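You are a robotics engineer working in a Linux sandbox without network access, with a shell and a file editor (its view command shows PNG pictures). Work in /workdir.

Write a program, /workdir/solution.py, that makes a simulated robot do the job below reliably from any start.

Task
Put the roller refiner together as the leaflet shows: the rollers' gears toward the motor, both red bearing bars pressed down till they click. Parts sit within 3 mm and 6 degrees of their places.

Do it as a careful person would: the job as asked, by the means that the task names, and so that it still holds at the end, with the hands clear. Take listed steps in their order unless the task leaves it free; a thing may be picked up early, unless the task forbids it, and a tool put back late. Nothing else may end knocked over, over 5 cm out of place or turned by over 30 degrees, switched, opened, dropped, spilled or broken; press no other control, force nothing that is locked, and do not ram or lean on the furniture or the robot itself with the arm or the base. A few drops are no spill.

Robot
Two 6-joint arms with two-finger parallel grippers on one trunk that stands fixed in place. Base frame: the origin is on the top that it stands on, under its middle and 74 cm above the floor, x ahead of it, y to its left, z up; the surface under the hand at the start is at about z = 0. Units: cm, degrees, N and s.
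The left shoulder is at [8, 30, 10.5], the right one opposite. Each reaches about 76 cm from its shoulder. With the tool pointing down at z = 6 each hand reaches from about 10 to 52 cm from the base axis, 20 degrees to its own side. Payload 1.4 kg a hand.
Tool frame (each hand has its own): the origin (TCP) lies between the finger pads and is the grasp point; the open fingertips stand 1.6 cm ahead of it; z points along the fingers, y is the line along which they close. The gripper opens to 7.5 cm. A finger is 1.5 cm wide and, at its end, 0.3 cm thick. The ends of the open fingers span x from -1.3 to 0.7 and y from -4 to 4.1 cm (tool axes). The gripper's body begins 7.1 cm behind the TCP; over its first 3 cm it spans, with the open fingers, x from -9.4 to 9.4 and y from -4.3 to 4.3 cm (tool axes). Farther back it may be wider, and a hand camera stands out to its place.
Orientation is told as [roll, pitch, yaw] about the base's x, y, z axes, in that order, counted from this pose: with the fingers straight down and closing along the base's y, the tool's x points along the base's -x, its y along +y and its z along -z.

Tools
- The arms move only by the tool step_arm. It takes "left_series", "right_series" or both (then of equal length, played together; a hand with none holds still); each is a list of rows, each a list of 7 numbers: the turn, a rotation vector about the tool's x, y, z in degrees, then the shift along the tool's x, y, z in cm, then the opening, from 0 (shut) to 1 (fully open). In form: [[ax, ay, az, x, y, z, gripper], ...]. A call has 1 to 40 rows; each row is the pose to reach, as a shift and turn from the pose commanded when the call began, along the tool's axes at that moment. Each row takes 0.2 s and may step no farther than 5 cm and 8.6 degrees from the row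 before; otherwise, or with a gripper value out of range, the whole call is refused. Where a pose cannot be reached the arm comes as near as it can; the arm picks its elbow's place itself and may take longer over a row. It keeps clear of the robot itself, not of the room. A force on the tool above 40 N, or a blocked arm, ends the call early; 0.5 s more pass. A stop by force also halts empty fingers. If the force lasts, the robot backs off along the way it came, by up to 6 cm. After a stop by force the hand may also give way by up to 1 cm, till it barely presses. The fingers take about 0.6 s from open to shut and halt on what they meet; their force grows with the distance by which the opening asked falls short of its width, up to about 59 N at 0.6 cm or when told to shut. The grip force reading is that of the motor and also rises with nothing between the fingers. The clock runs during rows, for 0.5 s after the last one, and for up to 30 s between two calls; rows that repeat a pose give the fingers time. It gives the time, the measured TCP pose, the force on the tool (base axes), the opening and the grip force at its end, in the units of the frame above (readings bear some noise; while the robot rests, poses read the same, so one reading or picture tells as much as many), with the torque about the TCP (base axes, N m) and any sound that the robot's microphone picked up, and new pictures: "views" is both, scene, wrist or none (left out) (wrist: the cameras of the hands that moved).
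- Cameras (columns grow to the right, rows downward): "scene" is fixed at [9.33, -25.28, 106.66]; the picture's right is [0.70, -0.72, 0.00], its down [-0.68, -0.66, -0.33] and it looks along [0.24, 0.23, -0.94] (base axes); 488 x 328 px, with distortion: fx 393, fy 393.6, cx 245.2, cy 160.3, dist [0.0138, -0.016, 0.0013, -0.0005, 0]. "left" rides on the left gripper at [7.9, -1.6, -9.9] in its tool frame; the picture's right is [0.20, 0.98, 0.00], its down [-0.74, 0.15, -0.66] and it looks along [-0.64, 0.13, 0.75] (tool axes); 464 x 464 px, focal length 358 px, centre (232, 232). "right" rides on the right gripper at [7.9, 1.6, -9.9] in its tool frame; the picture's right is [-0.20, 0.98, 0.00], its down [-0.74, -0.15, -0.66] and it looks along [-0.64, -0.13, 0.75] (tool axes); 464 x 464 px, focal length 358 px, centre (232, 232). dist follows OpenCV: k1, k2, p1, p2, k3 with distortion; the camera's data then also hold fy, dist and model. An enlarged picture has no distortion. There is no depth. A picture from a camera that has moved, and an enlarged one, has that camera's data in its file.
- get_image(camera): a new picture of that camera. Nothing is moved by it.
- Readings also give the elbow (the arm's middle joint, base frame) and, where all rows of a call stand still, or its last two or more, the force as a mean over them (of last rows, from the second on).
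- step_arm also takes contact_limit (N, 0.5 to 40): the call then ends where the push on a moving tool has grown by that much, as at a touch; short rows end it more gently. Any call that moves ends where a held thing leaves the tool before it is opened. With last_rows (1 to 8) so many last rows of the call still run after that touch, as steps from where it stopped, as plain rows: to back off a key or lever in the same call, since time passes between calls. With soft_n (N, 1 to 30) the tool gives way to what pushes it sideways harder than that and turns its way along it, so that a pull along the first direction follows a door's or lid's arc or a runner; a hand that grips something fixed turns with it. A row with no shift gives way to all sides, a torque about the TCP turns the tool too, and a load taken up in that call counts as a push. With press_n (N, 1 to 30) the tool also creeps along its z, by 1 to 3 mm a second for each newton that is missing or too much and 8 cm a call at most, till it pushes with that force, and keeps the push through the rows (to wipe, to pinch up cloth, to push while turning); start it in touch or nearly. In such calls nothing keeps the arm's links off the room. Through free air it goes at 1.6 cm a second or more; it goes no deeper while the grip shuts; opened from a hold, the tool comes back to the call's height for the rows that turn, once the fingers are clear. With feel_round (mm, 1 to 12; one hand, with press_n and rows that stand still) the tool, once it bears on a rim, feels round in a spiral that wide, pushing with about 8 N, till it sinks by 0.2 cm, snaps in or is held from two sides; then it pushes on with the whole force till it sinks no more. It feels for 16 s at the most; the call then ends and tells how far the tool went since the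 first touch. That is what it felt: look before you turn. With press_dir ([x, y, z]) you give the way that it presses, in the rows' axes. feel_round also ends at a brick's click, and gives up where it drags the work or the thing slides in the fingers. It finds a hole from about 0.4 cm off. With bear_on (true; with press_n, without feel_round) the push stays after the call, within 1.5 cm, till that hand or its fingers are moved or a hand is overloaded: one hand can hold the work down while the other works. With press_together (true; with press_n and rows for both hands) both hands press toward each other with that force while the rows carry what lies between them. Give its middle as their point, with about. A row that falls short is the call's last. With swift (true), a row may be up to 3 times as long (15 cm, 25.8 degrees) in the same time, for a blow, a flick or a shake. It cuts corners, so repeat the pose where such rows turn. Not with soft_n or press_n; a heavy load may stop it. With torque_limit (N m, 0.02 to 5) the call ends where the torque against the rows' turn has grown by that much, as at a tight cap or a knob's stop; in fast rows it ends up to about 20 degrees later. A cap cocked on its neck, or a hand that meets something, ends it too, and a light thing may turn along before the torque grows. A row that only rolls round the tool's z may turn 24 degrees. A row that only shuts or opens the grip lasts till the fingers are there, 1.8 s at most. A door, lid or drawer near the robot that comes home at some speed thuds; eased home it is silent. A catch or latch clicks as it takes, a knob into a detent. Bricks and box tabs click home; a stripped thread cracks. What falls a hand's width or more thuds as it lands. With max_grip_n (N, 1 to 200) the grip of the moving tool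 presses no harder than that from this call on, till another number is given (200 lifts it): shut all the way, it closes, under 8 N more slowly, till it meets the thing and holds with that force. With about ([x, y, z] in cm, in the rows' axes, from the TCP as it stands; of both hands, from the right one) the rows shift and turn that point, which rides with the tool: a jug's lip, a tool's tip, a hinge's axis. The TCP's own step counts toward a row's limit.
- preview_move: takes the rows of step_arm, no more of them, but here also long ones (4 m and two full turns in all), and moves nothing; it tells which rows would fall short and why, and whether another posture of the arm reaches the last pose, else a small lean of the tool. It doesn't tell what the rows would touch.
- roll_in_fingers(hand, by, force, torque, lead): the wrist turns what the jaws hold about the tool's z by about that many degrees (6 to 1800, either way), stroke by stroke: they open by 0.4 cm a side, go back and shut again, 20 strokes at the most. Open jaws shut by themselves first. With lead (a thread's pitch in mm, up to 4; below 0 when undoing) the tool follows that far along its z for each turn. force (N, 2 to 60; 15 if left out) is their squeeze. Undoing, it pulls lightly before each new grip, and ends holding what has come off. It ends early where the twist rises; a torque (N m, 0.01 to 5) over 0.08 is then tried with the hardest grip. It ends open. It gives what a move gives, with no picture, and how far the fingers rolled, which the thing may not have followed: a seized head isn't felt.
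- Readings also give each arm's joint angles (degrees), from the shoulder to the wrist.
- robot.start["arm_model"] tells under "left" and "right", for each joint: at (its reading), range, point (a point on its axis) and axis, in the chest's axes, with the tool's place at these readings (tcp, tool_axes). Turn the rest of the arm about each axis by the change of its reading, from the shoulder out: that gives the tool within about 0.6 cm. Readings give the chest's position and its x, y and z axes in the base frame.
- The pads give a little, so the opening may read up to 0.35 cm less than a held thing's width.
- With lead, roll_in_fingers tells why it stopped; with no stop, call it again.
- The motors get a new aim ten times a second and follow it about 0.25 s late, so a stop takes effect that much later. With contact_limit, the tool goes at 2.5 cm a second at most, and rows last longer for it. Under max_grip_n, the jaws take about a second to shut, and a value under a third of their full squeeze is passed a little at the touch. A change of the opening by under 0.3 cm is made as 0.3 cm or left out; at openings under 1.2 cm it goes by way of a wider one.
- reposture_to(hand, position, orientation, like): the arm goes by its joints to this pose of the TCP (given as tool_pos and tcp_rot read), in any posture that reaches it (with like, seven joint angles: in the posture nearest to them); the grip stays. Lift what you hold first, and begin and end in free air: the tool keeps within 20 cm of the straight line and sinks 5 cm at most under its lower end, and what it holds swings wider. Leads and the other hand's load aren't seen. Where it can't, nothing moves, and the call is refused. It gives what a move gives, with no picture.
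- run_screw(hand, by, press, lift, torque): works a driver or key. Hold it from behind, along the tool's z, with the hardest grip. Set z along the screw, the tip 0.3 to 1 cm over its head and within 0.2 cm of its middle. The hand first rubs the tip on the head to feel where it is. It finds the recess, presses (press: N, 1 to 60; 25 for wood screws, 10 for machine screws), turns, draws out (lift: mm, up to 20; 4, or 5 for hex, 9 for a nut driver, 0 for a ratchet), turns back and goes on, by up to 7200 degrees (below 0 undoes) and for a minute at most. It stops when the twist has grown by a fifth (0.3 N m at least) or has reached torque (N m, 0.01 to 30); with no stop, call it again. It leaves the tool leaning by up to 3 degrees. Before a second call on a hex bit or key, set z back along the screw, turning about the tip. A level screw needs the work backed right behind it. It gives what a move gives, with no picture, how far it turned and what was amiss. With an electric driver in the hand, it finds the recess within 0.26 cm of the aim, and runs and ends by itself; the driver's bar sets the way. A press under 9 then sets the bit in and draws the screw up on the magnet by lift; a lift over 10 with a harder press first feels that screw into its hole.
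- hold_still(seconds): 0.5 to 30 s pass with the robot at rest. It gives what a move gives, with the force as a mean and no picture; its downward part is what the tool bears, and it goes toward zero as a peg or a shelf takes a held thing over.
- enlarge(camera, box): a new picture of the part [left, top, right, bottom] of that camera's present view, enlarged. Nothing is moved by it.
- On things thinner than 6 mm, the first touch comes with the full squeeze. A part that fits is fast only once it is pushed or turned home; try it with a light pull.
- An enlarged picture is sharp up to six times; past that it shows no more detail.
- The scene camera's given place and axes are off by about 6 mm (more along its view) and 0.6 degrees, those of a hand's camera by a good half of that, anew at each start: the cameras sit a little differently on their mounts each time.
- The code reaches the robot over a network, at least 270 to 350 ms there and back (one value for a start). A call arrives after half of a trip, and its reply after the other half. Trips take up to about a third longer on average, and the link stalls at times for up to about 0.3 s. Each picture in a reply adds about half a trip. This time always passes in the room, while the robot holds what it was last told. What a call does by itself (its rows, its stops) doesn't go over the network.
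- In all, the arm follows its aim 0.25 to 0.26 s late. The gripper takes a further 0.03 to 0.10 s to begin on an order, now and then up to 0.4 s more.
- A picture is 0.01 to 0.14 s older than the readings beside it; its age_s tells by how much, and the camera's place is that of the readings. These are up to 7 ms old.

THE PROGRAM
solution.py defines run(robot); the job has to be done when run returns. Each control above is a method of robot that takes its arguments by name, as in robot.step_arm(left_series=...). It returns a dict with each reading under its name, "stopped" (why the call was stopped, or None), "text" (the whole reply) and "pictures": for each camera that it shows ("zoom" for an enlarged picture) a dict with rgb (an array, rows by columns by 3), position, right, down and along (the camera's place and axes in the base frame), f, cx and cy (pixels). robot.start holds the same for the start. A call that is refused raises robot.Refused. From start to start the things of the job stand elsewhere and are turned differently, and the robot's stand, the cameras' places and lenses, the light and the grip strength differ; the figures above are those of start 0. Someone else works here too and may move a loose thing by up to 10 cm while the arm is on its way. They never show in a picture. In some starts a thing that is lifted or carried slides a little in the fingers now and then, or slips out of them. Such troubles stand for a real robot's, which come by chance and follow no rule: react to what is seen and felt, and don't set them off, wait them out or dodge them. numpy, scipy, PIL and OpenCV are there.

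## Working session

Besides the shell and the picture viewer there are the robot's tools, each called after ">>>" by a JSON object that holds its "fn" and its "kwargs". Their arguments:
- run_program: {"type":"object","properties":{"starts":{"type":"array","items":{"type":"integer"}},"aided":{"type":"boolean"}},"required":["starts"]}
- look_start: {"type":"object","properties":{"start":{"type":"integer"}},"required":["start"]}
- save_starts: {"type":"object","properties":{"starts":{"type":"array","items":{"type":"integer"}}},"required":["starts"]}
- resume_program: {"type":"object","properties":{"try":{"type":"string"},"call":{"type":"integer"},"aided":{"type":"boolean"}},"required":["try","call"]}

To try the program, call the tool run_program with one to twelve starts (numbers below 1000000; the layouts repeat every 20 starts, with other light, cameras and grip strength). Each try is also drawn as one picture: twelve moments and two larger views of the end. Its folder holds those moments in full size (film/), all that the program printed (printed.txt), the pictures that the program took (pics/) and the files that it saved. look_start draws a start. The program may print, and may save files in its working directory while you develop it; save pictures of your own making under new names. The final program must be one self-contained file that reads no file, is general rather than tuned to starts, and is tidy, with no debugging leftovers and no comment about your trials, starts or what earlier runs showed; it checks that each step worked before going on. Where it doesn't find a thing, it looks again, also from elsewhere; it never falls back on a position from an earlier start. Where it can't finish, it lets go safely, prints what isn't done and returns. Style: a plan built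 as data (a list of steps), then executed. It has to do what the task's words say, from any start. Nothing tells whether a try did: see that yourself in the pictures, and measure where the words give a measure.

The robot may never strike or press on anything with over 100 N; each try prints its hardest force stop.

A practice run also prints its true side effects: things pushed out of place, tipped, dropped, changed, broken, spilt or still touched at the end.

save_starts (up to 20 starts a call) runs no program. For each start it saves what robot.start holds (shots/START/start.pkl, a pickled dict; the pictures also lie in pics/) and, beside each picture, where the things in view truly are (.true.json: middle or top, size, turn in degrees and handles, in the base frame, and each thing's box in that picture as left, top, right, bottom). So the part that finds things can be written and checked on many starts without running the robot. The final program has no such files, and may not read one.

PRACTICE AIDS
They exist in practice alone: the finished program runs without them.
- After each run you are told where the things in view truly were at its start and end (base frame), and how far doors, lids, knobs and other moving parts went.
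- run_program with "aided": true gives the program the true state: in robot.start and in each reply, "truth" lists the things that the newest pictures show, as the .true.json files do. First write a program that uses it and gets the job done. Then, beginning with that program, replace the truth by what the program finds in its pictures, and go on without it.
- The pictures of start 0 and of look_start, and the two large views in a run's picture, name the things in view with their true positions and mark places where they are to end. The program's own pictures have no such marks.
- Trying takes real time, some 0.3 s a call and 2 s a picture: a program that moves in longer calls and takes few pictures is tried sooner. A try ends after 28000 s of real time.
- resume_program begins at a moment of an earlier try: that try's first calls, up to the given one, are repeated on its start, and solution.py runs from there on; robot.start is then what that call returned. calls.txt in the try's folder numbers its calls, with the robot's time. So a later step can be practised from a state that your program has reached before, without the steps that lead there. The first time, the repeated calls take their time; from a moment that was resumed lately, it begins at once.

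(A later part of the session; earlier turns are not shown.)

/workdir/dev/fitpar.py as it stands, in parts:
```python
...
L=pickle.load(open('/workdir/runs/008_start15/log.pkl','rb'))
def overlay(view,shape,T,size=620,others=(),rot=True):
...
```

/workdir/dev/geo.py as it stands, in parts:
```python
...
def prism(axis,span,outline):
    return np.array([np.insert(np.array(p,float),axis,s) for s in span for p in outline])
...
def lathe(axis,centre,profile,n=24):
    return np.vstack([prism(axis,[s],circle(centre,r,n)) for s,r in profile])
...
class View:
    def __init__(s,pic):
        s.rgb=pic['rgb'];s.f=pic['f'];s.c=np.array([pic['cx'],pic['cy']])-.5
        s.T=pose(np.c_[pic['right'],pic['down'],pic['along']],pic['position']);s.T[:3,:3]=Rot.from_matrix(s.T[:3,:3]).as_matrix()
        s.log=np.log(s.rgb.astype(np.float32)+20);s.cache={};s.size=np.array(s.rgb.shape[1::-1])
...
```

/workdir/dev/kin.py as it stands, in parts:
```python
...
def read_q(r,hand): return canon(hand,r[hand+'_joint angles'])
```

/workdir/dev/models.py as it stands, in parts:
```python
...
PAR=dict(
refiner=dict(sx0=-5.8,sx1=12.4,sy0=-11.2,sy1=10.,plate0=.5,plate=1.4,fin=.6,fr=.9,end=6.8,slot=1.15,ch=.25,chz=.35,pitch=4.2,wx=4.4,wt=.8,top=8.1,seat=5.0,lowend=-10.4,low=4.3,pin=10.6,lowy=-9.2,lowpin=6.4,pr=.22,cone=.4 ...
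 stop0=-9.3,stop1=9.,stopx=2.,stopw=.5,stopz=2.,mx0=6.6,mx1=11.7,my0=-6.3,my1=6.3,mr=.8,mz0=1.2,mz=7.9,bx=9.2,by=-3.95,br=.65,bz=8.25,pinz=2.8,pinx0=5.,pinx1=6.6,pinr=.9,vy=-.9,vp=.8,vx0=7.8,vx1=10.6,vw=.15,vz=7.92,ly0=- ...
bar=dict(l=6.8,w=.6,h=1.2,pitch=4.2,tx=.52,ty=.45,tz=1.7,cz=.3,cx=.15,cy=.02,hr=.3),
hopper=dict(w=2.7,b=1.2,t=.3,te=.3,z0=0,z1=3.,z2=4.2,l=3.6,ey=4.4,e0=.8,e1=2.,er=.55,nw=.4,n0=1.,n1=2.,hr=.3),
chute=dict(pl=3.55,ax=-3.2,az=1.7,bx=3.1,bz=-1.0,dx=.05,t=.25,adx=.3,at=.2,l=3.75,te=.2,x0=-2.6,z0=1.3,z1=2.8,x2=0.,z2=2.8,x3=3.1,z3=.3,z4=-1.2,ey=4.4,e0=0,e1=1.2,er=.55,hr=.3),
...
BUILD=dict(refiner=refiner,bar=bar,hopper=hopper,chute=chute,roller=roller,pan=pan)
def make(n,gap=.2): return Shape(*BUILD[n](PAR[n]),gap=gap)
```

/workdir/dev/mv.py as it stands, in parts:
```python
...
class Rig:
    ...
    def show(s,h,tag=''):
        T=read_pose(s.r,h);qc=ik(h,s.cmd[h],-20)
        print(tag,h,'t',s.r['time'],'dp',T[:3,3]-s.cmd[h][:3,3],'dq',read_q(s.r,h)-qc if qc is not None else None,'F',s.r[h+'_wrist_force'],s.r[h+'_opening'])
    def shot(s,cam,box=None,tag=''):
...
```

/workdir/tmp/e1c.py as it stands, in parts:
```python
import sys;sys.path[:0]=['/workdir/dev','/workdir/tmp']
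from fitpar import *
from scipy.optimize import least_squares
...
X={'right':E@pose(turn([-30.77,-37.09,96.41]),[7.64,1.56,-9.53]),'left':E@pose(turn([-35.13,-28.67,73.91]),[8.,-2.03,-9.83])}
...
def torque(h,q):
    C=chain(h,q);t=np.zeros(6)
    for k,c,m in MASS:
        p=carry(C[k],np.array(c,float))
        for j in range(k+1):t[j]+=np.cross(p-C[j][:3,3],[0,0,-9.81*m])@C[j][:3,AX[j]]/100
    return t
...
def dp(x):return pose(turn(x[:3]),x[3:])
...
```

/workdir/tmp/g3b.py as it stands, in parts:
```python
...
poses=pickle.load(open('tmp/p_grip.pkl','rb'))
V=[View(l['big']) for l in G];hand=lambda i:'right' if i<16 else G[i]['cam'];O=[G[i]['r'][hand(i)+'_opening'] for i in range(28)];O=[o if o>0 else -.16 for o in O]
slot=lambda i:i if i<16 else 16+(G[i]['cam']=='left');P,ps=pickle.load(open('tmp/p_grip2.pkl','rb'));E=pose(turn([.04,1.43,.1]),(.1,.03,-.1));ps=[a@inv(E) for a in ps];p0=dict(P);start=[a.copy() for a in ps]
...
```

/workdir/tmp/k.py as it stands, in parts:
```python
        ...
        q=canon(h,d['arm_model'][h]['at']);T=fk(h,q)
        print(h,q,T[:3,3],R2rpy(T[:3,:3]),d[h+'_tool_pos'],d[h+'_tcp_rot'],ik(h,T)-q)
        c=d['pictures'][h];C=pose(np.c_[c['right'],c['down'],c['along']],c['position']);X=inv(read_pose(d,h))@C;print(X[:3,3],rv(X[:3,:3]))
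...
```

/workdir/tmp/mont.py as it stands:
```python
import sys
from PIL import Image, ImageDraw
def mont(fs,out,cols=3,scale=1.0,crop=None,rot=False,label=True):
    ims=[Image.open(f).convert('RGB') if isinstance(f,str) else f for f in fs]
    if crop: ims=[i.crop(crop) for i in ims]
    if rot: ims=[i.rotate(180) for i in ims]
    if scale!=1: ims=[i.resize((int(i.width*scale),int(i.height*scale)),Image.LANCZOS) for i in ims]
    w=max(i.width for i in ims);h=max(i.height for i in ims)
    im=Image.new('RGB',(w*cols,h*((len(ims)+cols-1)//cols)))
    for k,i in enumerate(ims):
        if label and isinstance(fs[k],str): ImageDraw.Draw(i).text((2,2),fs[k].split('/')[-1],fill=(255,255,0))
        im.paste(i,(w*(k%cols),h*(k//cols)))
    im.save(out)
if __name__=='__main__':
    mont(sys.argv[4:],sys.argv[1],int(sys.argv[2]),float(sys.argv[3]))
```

View /workdir/tmp/m0.png

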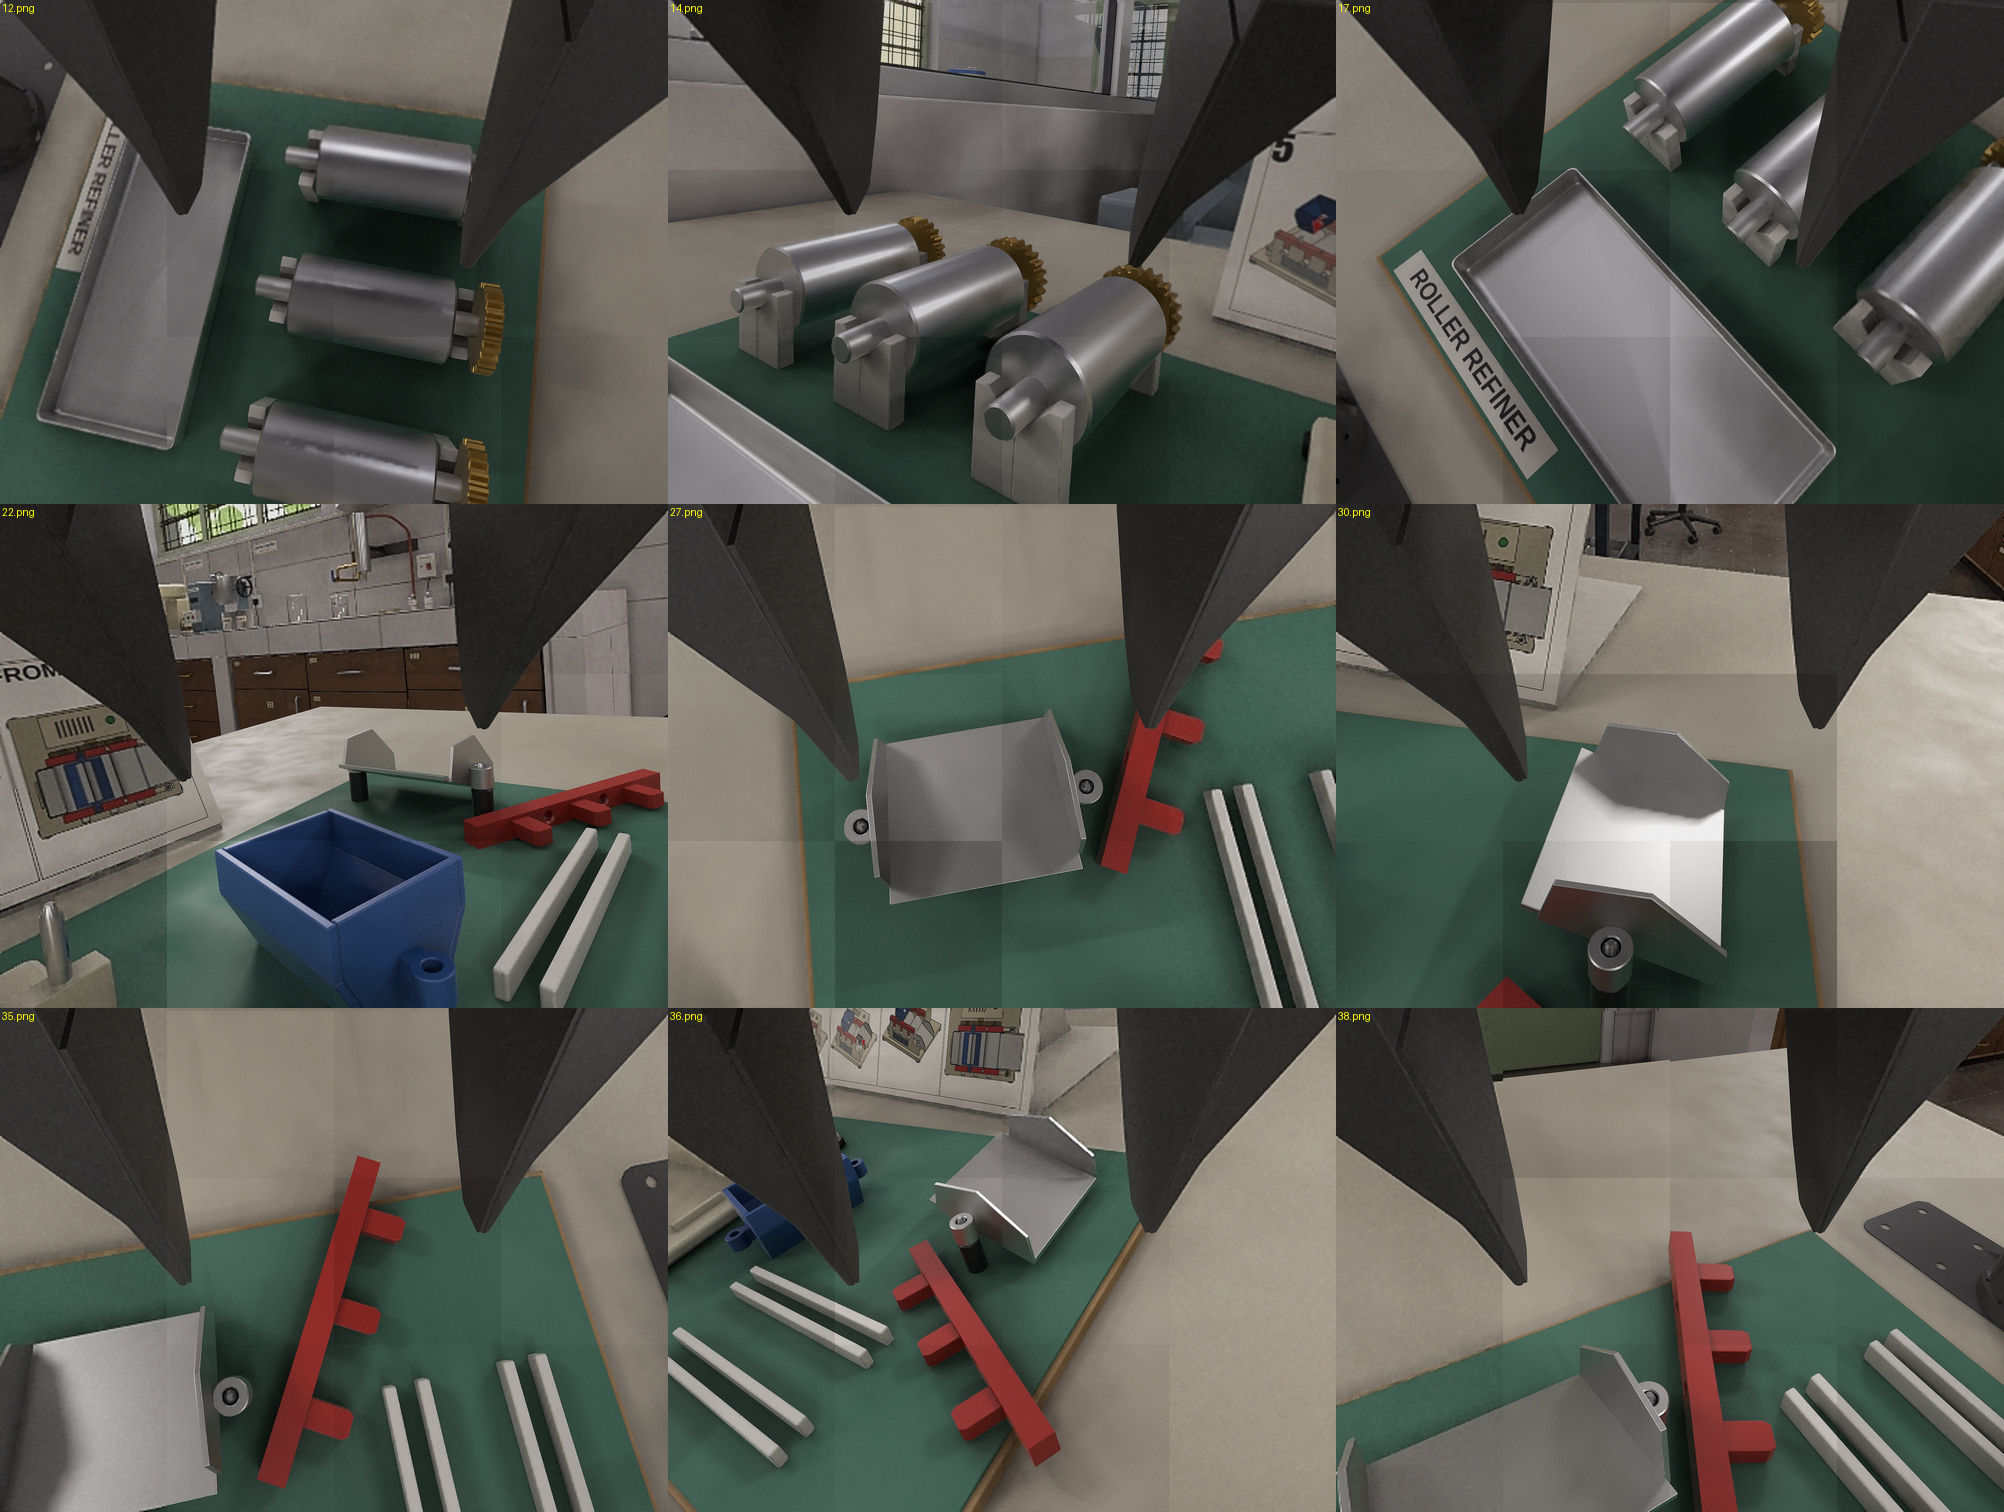

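```bash
cd /workdir; cat > tmp/b1.py <<'E'
import sys;sys.path[:0]=['/workdir/dev','/workdir/tmp']
exec(open('tmp/e1c.py').read().split("import sys\nfor mode")[0])
s=least_squares(res,np.zeros(48+6*len(names)),args=((2,1),),loss='soft_l1',x_scale='jac',max_nfev=30);x=s.x
WW={n:W0[n]@dp(o) for n,o in zip(names,x[48:].reshape(-1,6))}
def cam(l):
    h=l['cam'];p=x[24*list(BASE).index(h):][:24];q=read_q(l['r'],h);tq=torque(h,q);return fk(h,q+p[:6]+p[6:12]*tq+p[12:18]*np.sign(tq.round(3)))@X[h]@dp(p[18:])
pickle.dump(([cam(l) for l in L],WW),open('tmp/cams8.pkl','wb'))
print(inv(WW['refiner'])@WW['chute'])
E
python3 tmp/b1.py; cat > tmp/b2.py <<'E'
import sys;sys.path[:0]=['/workdir/dev','/workdir/tmp']
from fitpar import *
C,WW=pickle.load(open('tmp/cams8.pkl','rb'))
def board(p):
    S=[(box((p['x0'],p['x1']),(p['y0'],p['y1']),(-.9,0)),'green')]
    for k in range(3):
        y=p['sy']+7*k
        for x in (p['sx']-p['sd'],p['sx']+p['sd']):
            for s in (-1,1):S.append((prism(0,(x-p['st'],x+p['st']),[(y,0),(y+s*p['sw'],0),(y+s*p['sw'],p['sz']),(y+s*p['sv'],p['sz']),(y,p['sb'])]),'grey'))
    for x in (p['r0'],p['r1']):
        for s in (-1,1):S.append((box((x+s*p['ri'],x+s*p['ro']),(p['ry0'],p['ry1']),(0,p['rz'])),'white'))
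    for s in (-1,1):
        S.append((lathe(2,(p['px']+s*4.4,p['py']),[(0,p['pr']),(p['pz'],p['pr'])],12),'black'))
    return S,[]
BUILD['board']=board
PAR['board']=dict(x0=-11.5,x1=16.5,y0=-39.,y1=37.,sx=7.6,sy=17.5,sd=4.4,st=.4,sw=1.1,sz=3.4,sv=.8,sb=2.4,r0=-2.5,r1=-7.5,ri=.42,ro=.9,ry0=-30.,ry1=-20.,rz=1.,px=8.3,py=-32.5,pr=.5,pz=1.9)
if __name__=='__main__':
  sh=make('board');ims=[]
  for i in (12,14,17,22,27,30,35,36,38):
    v=View(L[i]['big']);T=inv(C[i])@WW['refiner'];ims.append(overlay(v,sh,T,660))
  mont(ims,'tmp/m0.png',3)
E
python3 tmp/b2.py
```

```text
[[  0.     1.     0.01   8.27]
 [ -1.     0.     0.01 -32.52]
 [  0.01  -0.01   1.     1.84]
 [  0.     0.     0.     1.  ]]
```

View /workdir/tmp/m0.png

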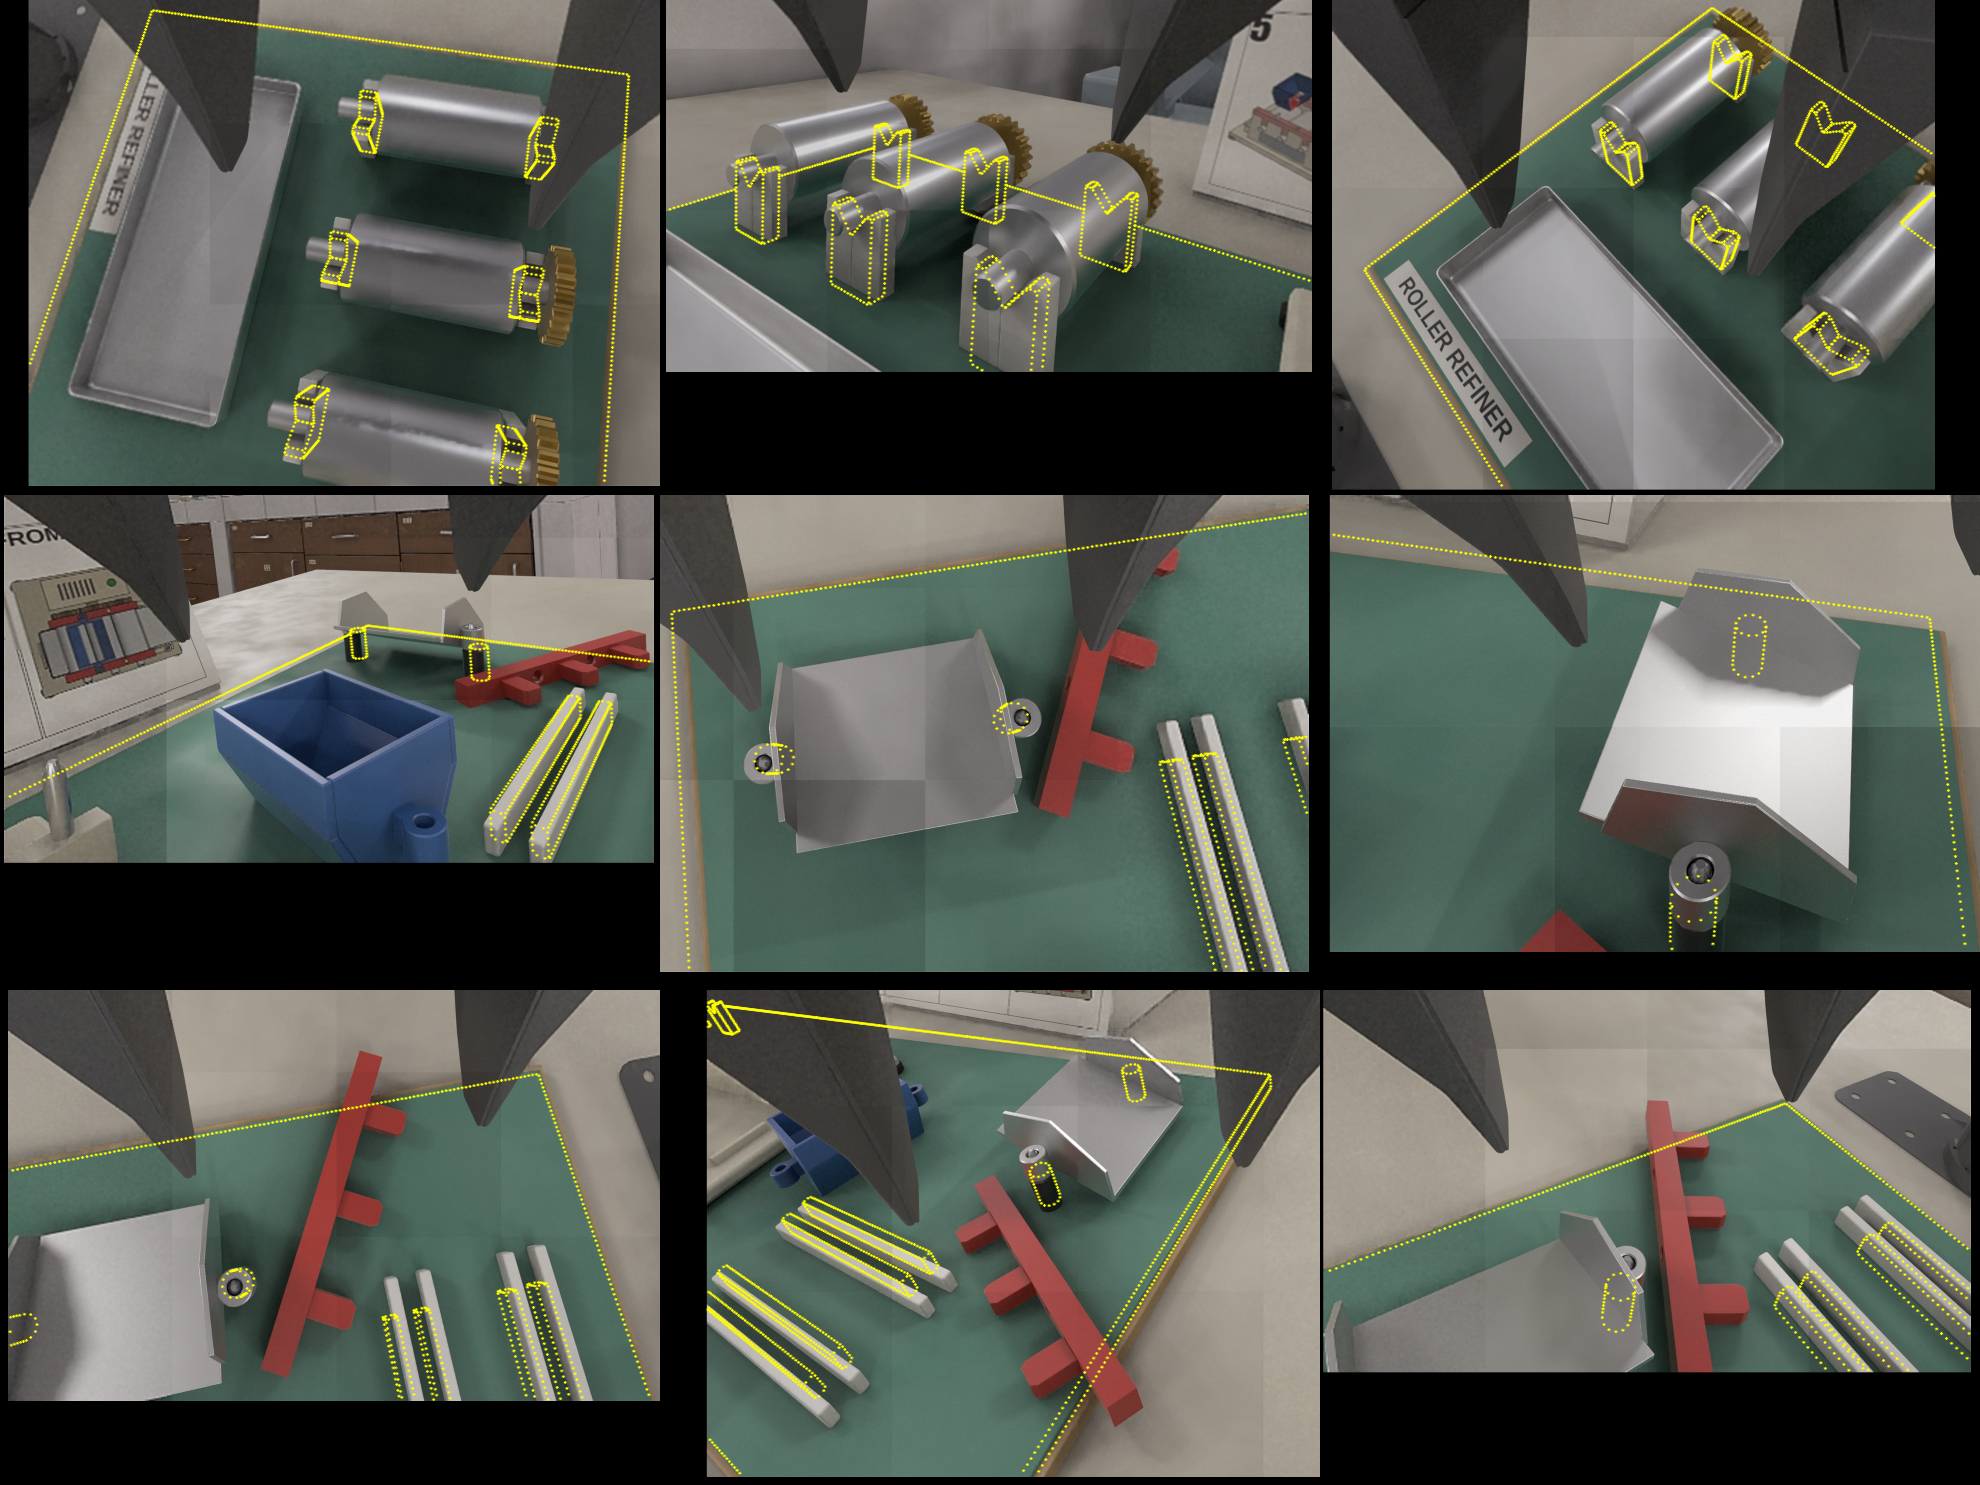

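```bash
mkdir -p /workdir/dev/src; cd /workdir/dev/src; cat > 10_geometry.py <<'E'
"""Puts the roller refiner together with two arms and their hand cameras.

Every part has a model of convex solids. Parts are found by fitting the models'
edges to the pictures, and each grasp and each insertion is steered by what the
hand's own camera sees. Lengths are in cm and angles in degrees; a pose is a
4 x 4 matrix.
"""
import itertools
from dataclasses import dataclass, field

import cv2
import numpy as np
from scipy.optimize import least_squares
from scipy.sparse.csgraph import dijkstra
from scipy.spatial import ConvexHull
from scipy.spatial.distance import cdist
from scipy.spatial.transform import Rotation

X, Y, Z = 0, 1, 2
norm = np.linalg.norm


class Setback(Exception):
    """Something didn't go as planned; the step may be tried again."""


# ---------------------------------------------------------------- geometry

def unit(v):
    return v / (norm(v, axis=-1, keepdims=True) + 1e-12)


def pose(R=np.eye(3), p=(0, 0, 0)):
    R, p = np.asarray(R), np.asarray(p)
    T = np.zeros(np.broadcast_shapes(R.shape[:-2], p.shape[:-1]) + (4, 4))
    T[..., :3, :3], T[..., :3, 3], T[..., 3, 3] = R, p, 1
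    return T


def shift(x=0.0, y=0.0, z=0.0):
    return pose(p=np.stack(np.broadcast_arrays(x, y, z), axis=-1))


def spin(axis, degrees):
    angle = np.radians(degrees)
    T = np.zeros(np.shape(angle) + (4, 4))
    i, j = (axis + 1) % 3, (axis + 2) % 3
    T[..., axis, axis] = T[..., 3, 3] = 1
    T[..., i, i] = T[..., j, j] = np.cos(angle)
    T[..., j, i], T[..., i, j] = np.sin(angle), -np.sin(angle)
    return T


def inv(T):
    R = np.swapaxes(T[..., :3, :3], -1, -2)
    return pose(R, -(R @ T[..., :3, 3:])[..., 0])


def carry(T, points):
    """Points (n x 3) of a frame, as seen from outside it."""
    return np.asarray(points) @ np.swapaxes(T[..., :3, :3], -1, -2) + T[..., None, :3, 3]


def turn(vector):
    return Rotation.from_rotvec(vector, degrees=True).as_matrix()


def turn_of(T):
    return Rotation.from_matrix(T[..., :3, :3]).as_rotvec(degrees=True)


def nudge(T, step, centre):
    """T, turned by step[:3] about a centre and shifted by step[3:]."""
    R = turn(step[:3])
    return pose(R, centre - R @ centre + step[3:]) @ T


def apart(A, B, point=(0, 0, 0)):
    """Distance (at a point of the frame) and angle between two poses."""
    distance = norm(carry(A, [point]) - carry(B, [point]), axis=-1)[..., 0]
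    return distance, norm(turn_of(inv(A) @ B), axis=-1)


def between(A, B, fractions):
    fractions = np.asarray(fractions, float)[:, None]
    return pose(A[:3, :3] @ turn(fractions * turn_of(inv(A) @ B)),
                A[:3, 3] + fractions * (B[:3, 3] - A[:3, 3]))


def box(x, y, z):
    return np.array(list(itertools.product(x, y, z)), float)


def prism(axis, span, outline):
    return np.array([np.insert(np.array(p, float), axis, s) for s in span for p in outline])


def circle(centre, radius, sides):
    angle = (np.arange(sides) + 0.5) * 2 * np.pi / sides
    radius *= (1 + 1 / np.cos(np.pi / sides)) / 2
    return centre + radius * np.c_[np.cos(angle), np.sin(angle)]


def lathe(axis, centre, profile, sides):
    return np.vstack([prism(axis, [s], circle(centre, r, sides)) for s, r in profile])


def rounded(x, y, radius, steps=4, inset=0.0):
    """Outline of a rectangle with round corners."""
    gap, outline = inset + radius, []
    for k, (i, j) in enumerate([(1, 1), (0, 1), (0, 0), (1, 0)]):
        angle = (k + np.linspace(0, 1, steps)) * np.pi / 2
        centre = (x[i] + gap * (1 - 2 * i), y[j] + gap * (1 - 2 * j))
        outline += list(centre + radius * np.c_[np.cos(angle), np.sin(angle)])
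    return outline


class Shape:
    """A union of convex solids, with sample points along the edges that can show.

    solids: (corners, paint); marks: (outline, normal, paint), drawn on a face.
    """

    def __init__(self, solids, marks=(), gap=0.2):
        self.solids = [corners for corners, _ in solids]
        planes, edges = [], []
        for corners, paint in solids:
            hull = ConvexHull(corners)
            eq = hull.equations
            face = np.argmax(np.abs(eq[:, None] - eq[None]).sum(2) < 1e-4, axis=1)
            planes.append(eq[np.unique(face)])
            for f, neighbours in enumerate(hull.neighbors):
                for k, g in enumerate(neighbours):
                    if f < g and face[f] != face[g]:
                        a, b = corners[np.delete(hull.simplices[f], k)]
                        edges.append((a, b, eq[f, :3], eq[g, :3], paint, False))
        for outline, normal, paint in marks:
            edges += [(a, b, normal, normal, paint, True)
                      for a, b in zip(outline, np.roll(outline, 1, axis=0))]
        self.planes = np.vstack(planes).astype(np.float32)
        self.first = np.cumsum([0] + [len(p) for p in planes[:-1]])
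        self.corners = np.vstack(self.solids)
        self.middle = (self.corners.min(0) + self.corners.max(0)) / 2
        self.half = np.ptp(self.corners, axis=0) / 2
        self.radius = norm(self.corners - self.middle, axis=1).max()
        self._sample(*map(np.array, zip(*edges)), gap)

    def _sample(self, a, b, n1, n2, paint, mark, gap):
        length = norm(b - a, axis=1)
        count = np.maximum(np.round(length / gap), 1).astype(int)
        edge = np.repeat(np.arange(len(a)), count)
        t = (np.arange(len(edge)) - (np.cumsum(count) - count)[edge] + 0.5) / count[edge]
        a, b, n1, n2, paint, mark = (v[edge] for v in (a, b, n1, n2, paint, mark))
        points, along = a + (b - a) * t[:, None], unit(b - a)
        # An edge that is flush with another solid, or buried in it, doesn't show.
        side, flat = np.cross(along, n1), (n1 * n2).sum(1) > 0.8
        buried = sum(self.distance(points + 0.03 * (np.cos(w) * n1 + np.sin(w) * side)) < 0
                     for w in (np.arange(12) + 0.5) * np.pi / 6)
        bare = (self.distance(points + 0.02 * n1) > 0) & (self.distance(points + 0.02 * n2) > 0)
        keep = mark | np.where(buried == 6, bare & flat, buried < 11)
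        self.points, self.along, self.n1, self.n2 = points[keep], along[keep], n1[keep], n2[keep]
        self.paint, self.sharp, self.hollow = paint[keep], (mark | ~flat)[keep], (buried > 6)[keep]
        self.weight = np.minimum(length / count / gap, 1)[edge][keep]

    def spaced(self, gap):
        """Edge points, thinned out to about one in each cube of that size."""
        return self.points[np.unique(np.round(self.points / gap), axis=0, return_index=True)[1]]

    def distance(self, points, within=np.inf):
        """How far points lie outside at least (below 0: inside); rough beyond `within`."""
        result = (np.abs(points - self.middle) - self.half).max(-1)
        near = result < within
        if near.any():
            d = points[near].astype(np.float32) @ self.planes[:, :3].T + self.planes[:, 3]
            result[near] = np.maximum.reduceat(d, self.first, axis=1).min(1)
        return result

    def hides(self, eye, points, grow=-0.004):
        """Which points the shape, grown by a margin, hides from an eye."""
        length, ray, centre = norm(points - eye, axis=1), unit(points - eye), self.middle - eye
        near = centre @ centre - (ray @ centre) ** 2 < (self.radius + grow) ** 2
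        hidden = np.zeros(len(points), bool)
        if near.any():
            rate = ray[near].astype(np.float32) @ self.planes[:, :3].T
            rate[rate == 0] = 1e-9
            t = (grow - self.planes[:, :3] @ eye - self.planes[:, 3]).astype(np.float32) / rate
            enter = np.maximum.reduceat(np.where(rate < 0, t, 0), self.first, axis=1)
            leave = np.minimum.reduceat(np.where(rate > 0, t, 1e9), self.first, axis=1)
            hidden[near] = ((enter < leave) & (enter < length[near, None] - 0.06)).any(1)
        return hidden

    def edges_seen(self, eye, most):
        """The edge points that show from an eye, and which of them are on a rim."""
        front1 = ((eye - self.points) * self.n1).sum(1) > 0
        front2 = ((eye - self.points) * self.n2).sum(1) > 0
        rim = (front1 != front2) & ~self.hollow
        k = np.flatnonzero(rim | (self.hollow & (front1 | front2)) | (self.sharp & front1 & front2))
        k = k[::1 + len(k) // most]
        k = k[~self.hides(eye, self.points[k])]
        return k, rim[k]


def clearance(first, second, within=1.0):
    """The least gap between two lists of (shape, pose), up to `within`."""
    gap = within
    for (a, A), (b, B) in itertools.product(first, second):
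        T = inv(B) @ A
        if b.distance(carry(T, [a.middle]), 0)[0] < a.radius + within:
            gap = min(gap, b.distance(carry(T, a.points), gap).min(),
                      a.distance(carry(inv(T), b.points), gap).min())
    return gap

E
cat > 20_models.py <<'E'

# ------------------------------------------------------------------ models

WALL_X, WALL_TOP, SLOT_PITCH, PIN_TOP = 4.4, 8.0, 4.1, 10.6
BOARD_TOP = 0.9


def refiner_shape():
    """Origin under the middle roller on the board's top, x toward the motor."""
    px, py = (-5.96, 12.2), (-11.28, 10.04)
    solids = [(np.vstack([prism(Z, (0.68, 1.15), rounded(px, py, 0.35)),
                          prism(Z, (0.53, 1.3), rounded(px, py, 0.2, inset=0.15))]), "cream")]
    solids += [(lathe(Z, foot, [(0, 0.95), (0.53, 0.95)], 12), "black")
               for foot in itertools.product((-5.17, 11.41), (-10.49, 9.25))]
    for x in (-WALL_X, WALL_X):
        span = (x - 0.39, x + 0.39)
        solids += [(box(span, (-6.8, 6.8), (1.3, 5.05)), "cream"),
                   (box(span, (-10.2, -6.8), (1.3, 4.58)), "cream")]
        for a, b in ((-6.8, -4.71), (-3.49, -0.61), (0.61, 3.49), (4.71, 6.8)):
            solids.append((prism(X, span, [(a, 5.05), (b, 5.05), (b, 7.7), (b - 0.29, WALL_TOP),
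                                           (a + 0.29, WALL_TOP), (a, 7.7)]), "cream"))
        for y, foot, top in ((SLOT_PITCH / 2, WALL_TOP, PIN_TOP), (-9.2, 4.58, 6.4)):
            solids.append((lathe(Z, (x, y), [(foot, 0.245), (top - 0.3, 0.245), (top, 0.1)], 12),
                           "steel"))
    solids += [(box((-2, 2), (y - 0.24, y + 0.24), (1.3, 2)), "cream") for y in (-9.2, 9.2)]
    motor = [prism(Z, (2.28 - 0.9 * np.sin(a), 6.93 + 0.9 * np.sin(a)),
                   rounded((6.6, 11.81), (-6.23, 6.23), 0.9 * np.cos(a) + 0.01,
                           inset=0.9 * (1 - np.cos(a)))) for a in np.radians([0, 30, 60, 90])]
    solids += [(np.vstack(motor), "cream"),
               (lathe(Z, (9.2, -4), [(7.83, 0.67), (8.25, 0.67)], 20), "green"),
               (lathe(X, (0, 2.56), [(5, 0.84), (6.6, 0.84)], 20), "brass")]
    marks = [(prism(Z, [7.84], [(7.8, y - 0.15), (10.6, y - 0.15), (10.6, y + 0.15),
                                (7.8, y + 0.15)]), (0, 0, 1), "black")
             for y in -0.95 + 0.8 * np.arange(7)]
    marks.append((prism(X, [-4.81], [(-4.49, 1.92), (4.49, 1.92), (4.49, 4.45), (-4.49, 4.45)]),
                  (-1, 0, 0), "navy"))
    return Shape(solids, marks)


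def board_shape():
    """The kit's board with its stands, rails and posts, in the refiner's frame."""
    solids = [(box((-11.7, 16.3), (-39, 37), (-BOARD_TOP, 0)), "green")]
    for x, y, side in itertools.product((2.95, 11.75), (17.5, 24.5, 31.5), (-1, 1)):
        solids.append((prism(X, (x - 0.4, x + 0.4), [(y, 0), (y + 1.4 * side, 0), (y, 2.3),
                             (y + 1.4 * side, 3.5), (y + side, 3.5)]), "grey"))
    solids += [(box((x + 0.42 * side, x + 0.9 * side), (-31.2, -20.2), (0, 1)), "grey")
               for x in (-2.7, -7.7) for side in (-1, 1)]
    solids += [(lathe(Z, (x, -32.5), [(0, 0.5), (1.85, 0.5), (2.9, 0.2)], 8), "black")
               for x in (3.9, 12.7)]
    return Shape(solids, gap=0.4)


def pan_shape():
    outer = rounded((-8.5, 8.5), (-3.67, 3.67), 0.36, 3)
    inner = rounded((-8.5, 8.5), (-3.67, 3.67), 0.26, 3, inset=0.1)
    walls = [(prism(Z, (0, 1.6), [outer[k - 1], outer[k], inner[k], inner[k - 1]]), "steel")
             for k in range(len(outer))]
    return Shape([(prism(Z, (0, 0.06), inner), "steel")] + walls)


def roller_shape():
    """Along x, with the gear toward +x."""
    return Shape([(lathe(X, (0, 0), [(-3.8, 1.9), (-3.7, 2), (3.7, 2), (3.8, 1.9)], 40), "steel"),
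                  (lathe(X, (0, 0), [(-5.73, 0.55), (5.07, 0.55)], 20), "steel"),
                  (lathe(X, (0, 0), [(5.07, 2.07), (5.86, 2.07)], 40), "brass")])


def bar_shape():
    """Along x, with the origin on the underside and the tongues toward -z."""
    solids = [(box((-6.8, 6.8), (-0.6, 0.6), (0, 1.1)), "red")]
    solids += [(np.vstack([box((x - 0.55, x + 0.55), (-0.38, 0.38), (0, -1.55)),
                           box((x - 0.4, x + 0.4), (-0.38, 0.38), (-1.8,))]), "red")
               for x in (-SLOT_PITCH, 0, SLOT_PITCH)]
    marks = [(prism(Z, [z], circle((x, 0), 0.35, 12)), (0, 0, up), "red")
             for x in (-SLOT_PITCH / 2, SLOT_PITCH / 2) for z, up in ((0, -1), (1.1, 1))]
    return Shape(solids, marks, gap=0.12)


def ears(low, high, paint):
    """The two bored ears of the hopper or the chute: solids and marks."""
    places = [(0, -WALL_X), (0, WALL_X)]
    return ([(lathe(Z, p, [(low, 0.65), (high, 0.65)], 20), paint) for p in places],
            [(prism(Z, [z], circle(p, 0.3, 12)), (0, 0, up), paint)
             for p in places for z, up in ((low, -1), (high, 1))])


def hopper_shape():
    solids, marks = ears(1.35, 2.28, "blue")
    end = [(-2.7, 4.2), (2.7, 4.2), (2.7, 2.62), (1.41, 0.05), (-1.41, 0.05), (-2.7, 2.62)]
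    for s in (-1, 1):
        slope = [(2.7 * s, 2.62), (2.4 * s, 2.62), (1.11 * s, 0.05), (1.41 * s, 0.05)]
        solids += [(corners, "blue") for corners in (
            prism(Y, (3.5 * s, 3.2 * s), end), prism(Y, (-3.5, 3.5), slope),
            box((2.7 * s, 2.4 * s), (-3.5, 3.5), (2.62, 4.2)),
            box((-0.39, 0.39), (3.5 * s, 4.05 * s), (1.44, 2.28)))]
    return Shape(solids, marks, gap=0.15)


def chute_shape():
    """Origin between the ears' undersides; it slopes down toward +x."""
    solids, marks = ears(0, 1.2, "steel")
    side = [(-2.18, 0.85), (-2.18, 2.71), (0.99, 2.72), (3.39, 0.44), (3.39, -1.34)]
    solids.append((prism(Y, (-3.55, 3.55), [(-2.9, 1.37), (3.39, -1.13), (3.39, -1.34),
                                            (-2.84, 1.2)]), "steel"))
    solids += [(prism(Y, (3.55 * s, 3.75 * s), side), "steel") for s in (-1, 1)]
    return Shape(solids, marks, gap=0.15)


def finger_shape(side):
    """The finger on that side of the tool's y, with its pad at y = 0."""
    sections = [box((back, front), (side * inner, side * outer), (z,))
                for z, front, back, inner, outer in (
                    (TIP, 0.57, -0.59, 0, 0.27), (-1.16, 0.58, -2.91, 0.06, 0.74),
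                    (-3.62, 0.62, -5.22, 0.24, 1.75), (-4.95, 0.56, -7.62, 0.41, 2.36),
                    (-5.25, 0.56, -9.26, 0.41, 2.36), (-6.24, 0.38, -9.26, 0.47, 2.51))]
    return Shape([(np.vstack(pair), "black") for pair in zip(sections, sections[1:])])


def palm_shape():
    """The gripper behind its fingers, with the camera of either hand."""
    return Shape([(box((-9.4, 0.5), (-4.5, 4.5), (-6.2, -8.5)), "black"),
                  (lathe(Z, (-4.4, 0), [(-8.5, 2.9), (-18, 2.9)], 12), "black"),
                  (box((-9.8, -7), (-1.5, 1.5), (-8.5, -11)), "black")], gap=0.5)


TIP, FULL_OPENING = 1.55, 7.5
FINGERS = {side: finger_shape(side) for side in (-1, 1)}
PALM = palm_shape()
CAMERA = Shape([(box((6.6, 10.2), (-3.2, 3.2), (-8.9, -12.4)), "black"),
                (box((-2, 7), (-1.8, 1.8), (-10, -12.4)), "black")], gap=0.5)


def gripper(tool, opening):
    """The (shape, pose) list of a gripper, without its camera."""
    return [(FINGERS[side], tool @ shift(y=side * opening / 2)) for side in (-1, 1)] + [(PALM, tool)]

E
cat > 30_arm.py <<'E'

# -------------------------------------------------------------------- arms

DOWN = np.diag([-1.0, 1, -1])
LOW = np.array([-145, -55, 25, -87, -87, -117.0])
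HIGH = np.array([145, 110, 160, 87, 87, 117.0])
UPPER_ARM, FOREARM, WRIST, HAND = 26.4, (-6, 24.5), 7.405, (4.4, 0, 16.635)
LINKS = [(Z, (0, 0, 0)), (Y, (2, 0, 0)), (Y, (0, 0, UPPER_ARM)),
         (Y, (FOREARM[0], 0, FOREARM[1])), (X, (0, 0, WRIST)), (Z, (0, 0, 0))]

# Balls that cover an arm: (frame, centre, radius). Frame 6 is the tool's; the
# finger's balls ride on the pad.
BALLS = ([(1, (0, 0, z), 5) for z in (7, 13.5, 20, 26.4)]
         + [(2, (-6, 0, z), 4.5) for z in (4, 11, 18, 24.5)]
         + [(3, (0, 0, 4), 4), (3, (-6, 0, WRIST), 4.7), (5, (0, 0, 1), 3.5), (5, (0, 0, 5.5), 3.5)]
         + [(6, (x, y, -7.6), 2.9) for x in (-6.8, -2) for y in (-2.4, 2.4)]
         + [(6, (-8.5, 0, -9.5), 2.3), (6, (0, 0, -11.3), 1.8), (6, (3.7, 0, -11), 2.2)]
         + [(6, (8.4, y, -10.5), 2.2) for y in (-1.7, 1.7)])
FINGER_BALLS = [((0, 0.15, 0.8), 0.9), ((-1, 0.4, -1.2), 1.8), ((-1.2, 0.9, -4), 2),
                ((-3.8, 0.9, -4), 2), ((-1, 1.4, -6), 2), ((-4.4, 1.4, -6), 2), ((-7.8, 1.4, -6), 2)]


def frames(q):
    """The frames of the six links and the tool, from the arm's first axis."""
    T, result = np.eye(4), []
    for k, (axis, offset) in enumerate(LINKS):
        T = T @ shift(*offset) @ spin(axis, q[..., k])
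        result.append(T)
    return np.stack(result + [T @ shift(*HAND)], axis=-3)


def joints(T):
    """The joint angles for tool poses; NaN where the arm is too short."""
    wrist = carry(T, [np.negative(HAND)])[..., 0, :]
    q1 = np.degrees(np.arctan2(wrist[..., Y], wrist[..., X]))
    local = spin(Z, -q1) @ T
    q5 = np.degrees(np.arcsin(np.clip(-local[..., Y, Z], -1, 1)))
    pitch = np.arctan2(local[..., X, Z], local[..., Z, Z]) % (2 * np.pi)
    rest = spin(X, -q5) @ spin(Y, -np.degrees(pitch)) @ local
    q6 = np.degrees(np.arctan2(rest[..., Y, X], rest[..., X, X]))
    out = np.hypot(wrist[..., X], wrist[..., Y]) - 2 - WRIST * np.sin(pitch)
    up = wrist[..., Z] - WRIST * np.cos(pitch)
    lower = np.hypot(*FOREARM)
    cosine = (out ** 2 + up ** 2 - UPPER_ARM ** 2 - lower ** 2) / (2 * UPPER_ARM * lower)
    bend = np.arccos(np.where(np.abs(cosine) <= 1, cosine, np.nan))
    q2 = np.degrees(np.arctan2(out, up)
                    - np.arctan2(lower * np.sin(bend), UPPER_ARM + lower * np.cos(bend)))
    q3 = np.degrees(bend - np.arctan2(*FOREARM))
    return np.stack([q1, q2, q3, np.degrees(pitch) - q2 - q3, q5, q6], axis=-1)


def slack(q):
    """Degrees to the nearest joint limit, or to postures in which the arm would flip over."""
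    wrist = frames(q)[..., 4, :3, 3]
    radius = wrist[..., X] * np.cos(np.radians(q[..., 0])) + wrist[..., Y] * np.sin(np.radians(q[..., 0]))
    return np.nan_to_num(np.minimum(np.minimum(q - LOW, HIGH - q).min(-1), 3 * (radius - 10)), nan=-99)


def camera_pose(picture):
    axes = np.c_[picture["right"], picture["down"], picture["along"]]
    return pose(Rotation.from_matrix(axes).as_matrix(), picture["position"])


class Arm:
    """One arm. Joint angles are as the motors read them; poses are as they truly are."""

    def __init__(self, robot, name):
        self.robot, self.name = robot, name
        self.side = 1 if name == "left" else -1
        self.base = shift(6, 30 * self.side, 10.5)
        self.offset, self.base_error = np.array([0, 0, 0, 2.0, 0, 0]), np.zeros(3)
        self.load, self.grip, self.heard = None, FULL_OPENING, ""
        self.take(robot.start)
        self.aim = self.read
        self.told_mount = inv(self.read) @ camera_pose(robot.start["pictures"][name])
        self.mount = self.told_mount

    def take(self, reply):
        R = Rotation.from_euler("xyz", reply[self.name + "_tcp_rot"], degrees=True).as_matrix()
        self.read = pose(R @ DOWN, reply[self.name + "_tool_pos"])
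        self.opening = reply[self.name + "_opening"]
        self.force = np.array(reply[self.name + "_wrist_force"])

    @property
    def q(self):
        return joints(inv(self.base) @ self.read)

    def frames(self, q):
        return shift(*self.base_error) @ self.base @ frames(q + self.offset)

    def tool(self, q=None):
        return self.frames(self.q if q is None else q)[..., -1, :, :]

    def solve(self, T):
        return joints(inv(shift(*self.base_error) @ self.base) @ T) - self.offset

    def balls(self, q, opening=None):
        """Centres (for each posture) and radii of balls that cover the arm and its load."""
        half = (self.opening if opening is None else opening) / 2
        balls = BALLS + [(6, (x, side * (y + half), z), r)
                         for (x, y, z), r in FINGER_BALLS for side in (-1, 1)]
        if self.load:
            balls += [(6, p, 0.7) for p in carry(self.load.in_hand, self.load.shape.spaced(1.5))]
        index, centres, radii = map(np.array, zip(*balls))
        T = self.frames(q)[..., index, :, :]
        return (T[..., :3, :3] @ centres[..., None])[..., 0] + T[..., :3, 3], radii

    def resync(self, q):
        """Gives the arm an absolute aim, so that the rows count from a known pose."""
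        self.aim = self.base @ frames(q)[-1]
        angles = Rotation.from_matrix(self.aim[:3, :3] @ DOWN).as_euler("xyz", degrees=True)
        self.take(self.robot.reposture_to(hand=self.name, position=self.aim[:3, 3].tolist(),
                                          orientation=angles.tolist()))

    def follow(self, postures, **options):
        """Commands one posture for each row; raises Setback where the arm was stopped."""
        self.send(self.base @ frames(np.asarray(postures))[:, -1], **options)

    def send(self, aims, **options):
        for first in range(0, len(aims), 40):
            steps = inv(self.aim) @ aims[first:first + 40]
            rows = np.c_[turn_of(steps), steps[:, :3, 3], np.full(len(steps), self.grip / FULL_OPENING)]
            reply = self.robot.step_arm(views="none", **{self.name + "_series": rows.tolist()}, **options)
            self.take(reply)
            self.heard = reply["text"]
            self.aim = self.read if reply["stopped"] else self.aim @ steps[-1]
            if reply["stopped"]:
                raise Setback(f"the {self.name} arm was stopped: {reply['stopped']}")

    def sweep(self, waypoints, speed=3.0):
        """Goes through postures on straight lines in joint space, easing in and out."""
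        waypoints = np.vstack([joints(inv(self.base) @ self.aim), waypoints])
        dense = np.vstack([np.linspace(a, b, 60) for a, b in zip(waypoints, waypoints[1:])])
        tools = frames(dense)[:, -1]
        distance, angle = apart(tools[:-1], tools[1:])
        travelled = np.r_[0, np.cumsum(np.maximum(distance, angle / 2.2))]
        marks = [0.0]
        while marks[-1] < travelled[-1]:
            marks.append(marks[-1] + min(speed, 0.7 + 0.6 * min(marks[-1], travelled[-1] - marks[-1])))
        self.follow(np.stack([np.interp(marks[1:] or marks, travelled, q) for q in dense.T], axis=1))

    def set_grip(self, opening):
        self.grip = float(np.clip(opening, 0, FULL_OPENING))
        self.send(np.array([self.aim] * 3))

E
cat > ../build.py <<'E'
import glob,sys
src=''.join(open(f).read() for f in sorted(glob.glob('/workdir/dev/src/[0-9]*.py')))
open('/workdir/dev/main.py','w').write(src.rstrip('\n')+'\n')
E
cd ..; python3 build.py; python3 - <<'E'
import time;t=time.time()
import main as m,kin,numpy as np
print(time.time()-t)
q=np.array([10,5,90,60,20,30.]);print(np.abs(m.shift(6,30,10.5)@m.frames(q)[-1]-kin.fk('left',q)).max(),m.joints(m.frames(q)[-1]),m.slack(q))
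for f in (m.refiner_shape,m.board_shape,m.pan_shape,m.roller_shape,m.bar_shape,m.hopper_shape,m.chute_shape):
    t=time.time();s=f();print(f.__name__,len(s.points),len(s.planes),time.time()-t)
E
python3 - <<'E'
import sys;sys.path.insert(0,'/workdir/tmp')
from mont import mont
mont(['/workdir/shots/%d/pics/000_scene.png'%i for i in range(20)],'/workdir/tmp/m0.png',4,1)
E
```

```text
0.3792741298675537
0.0 [10.  5. 90. 60. 20. 30.] 27.0
refiner_shape 6880 468 0.1779003143310547
board_shape 2224 150 0.028686046600341797
pan_shape 1328 86 0.01577019691467285
roller_shape 2480 186 0.026656627655029297
bar_shape 1008 30 0.005159139633178711
hopper_shape 1594 96 0.0158846378326416
chute_shape 1222 64 0.010747909545898438
```

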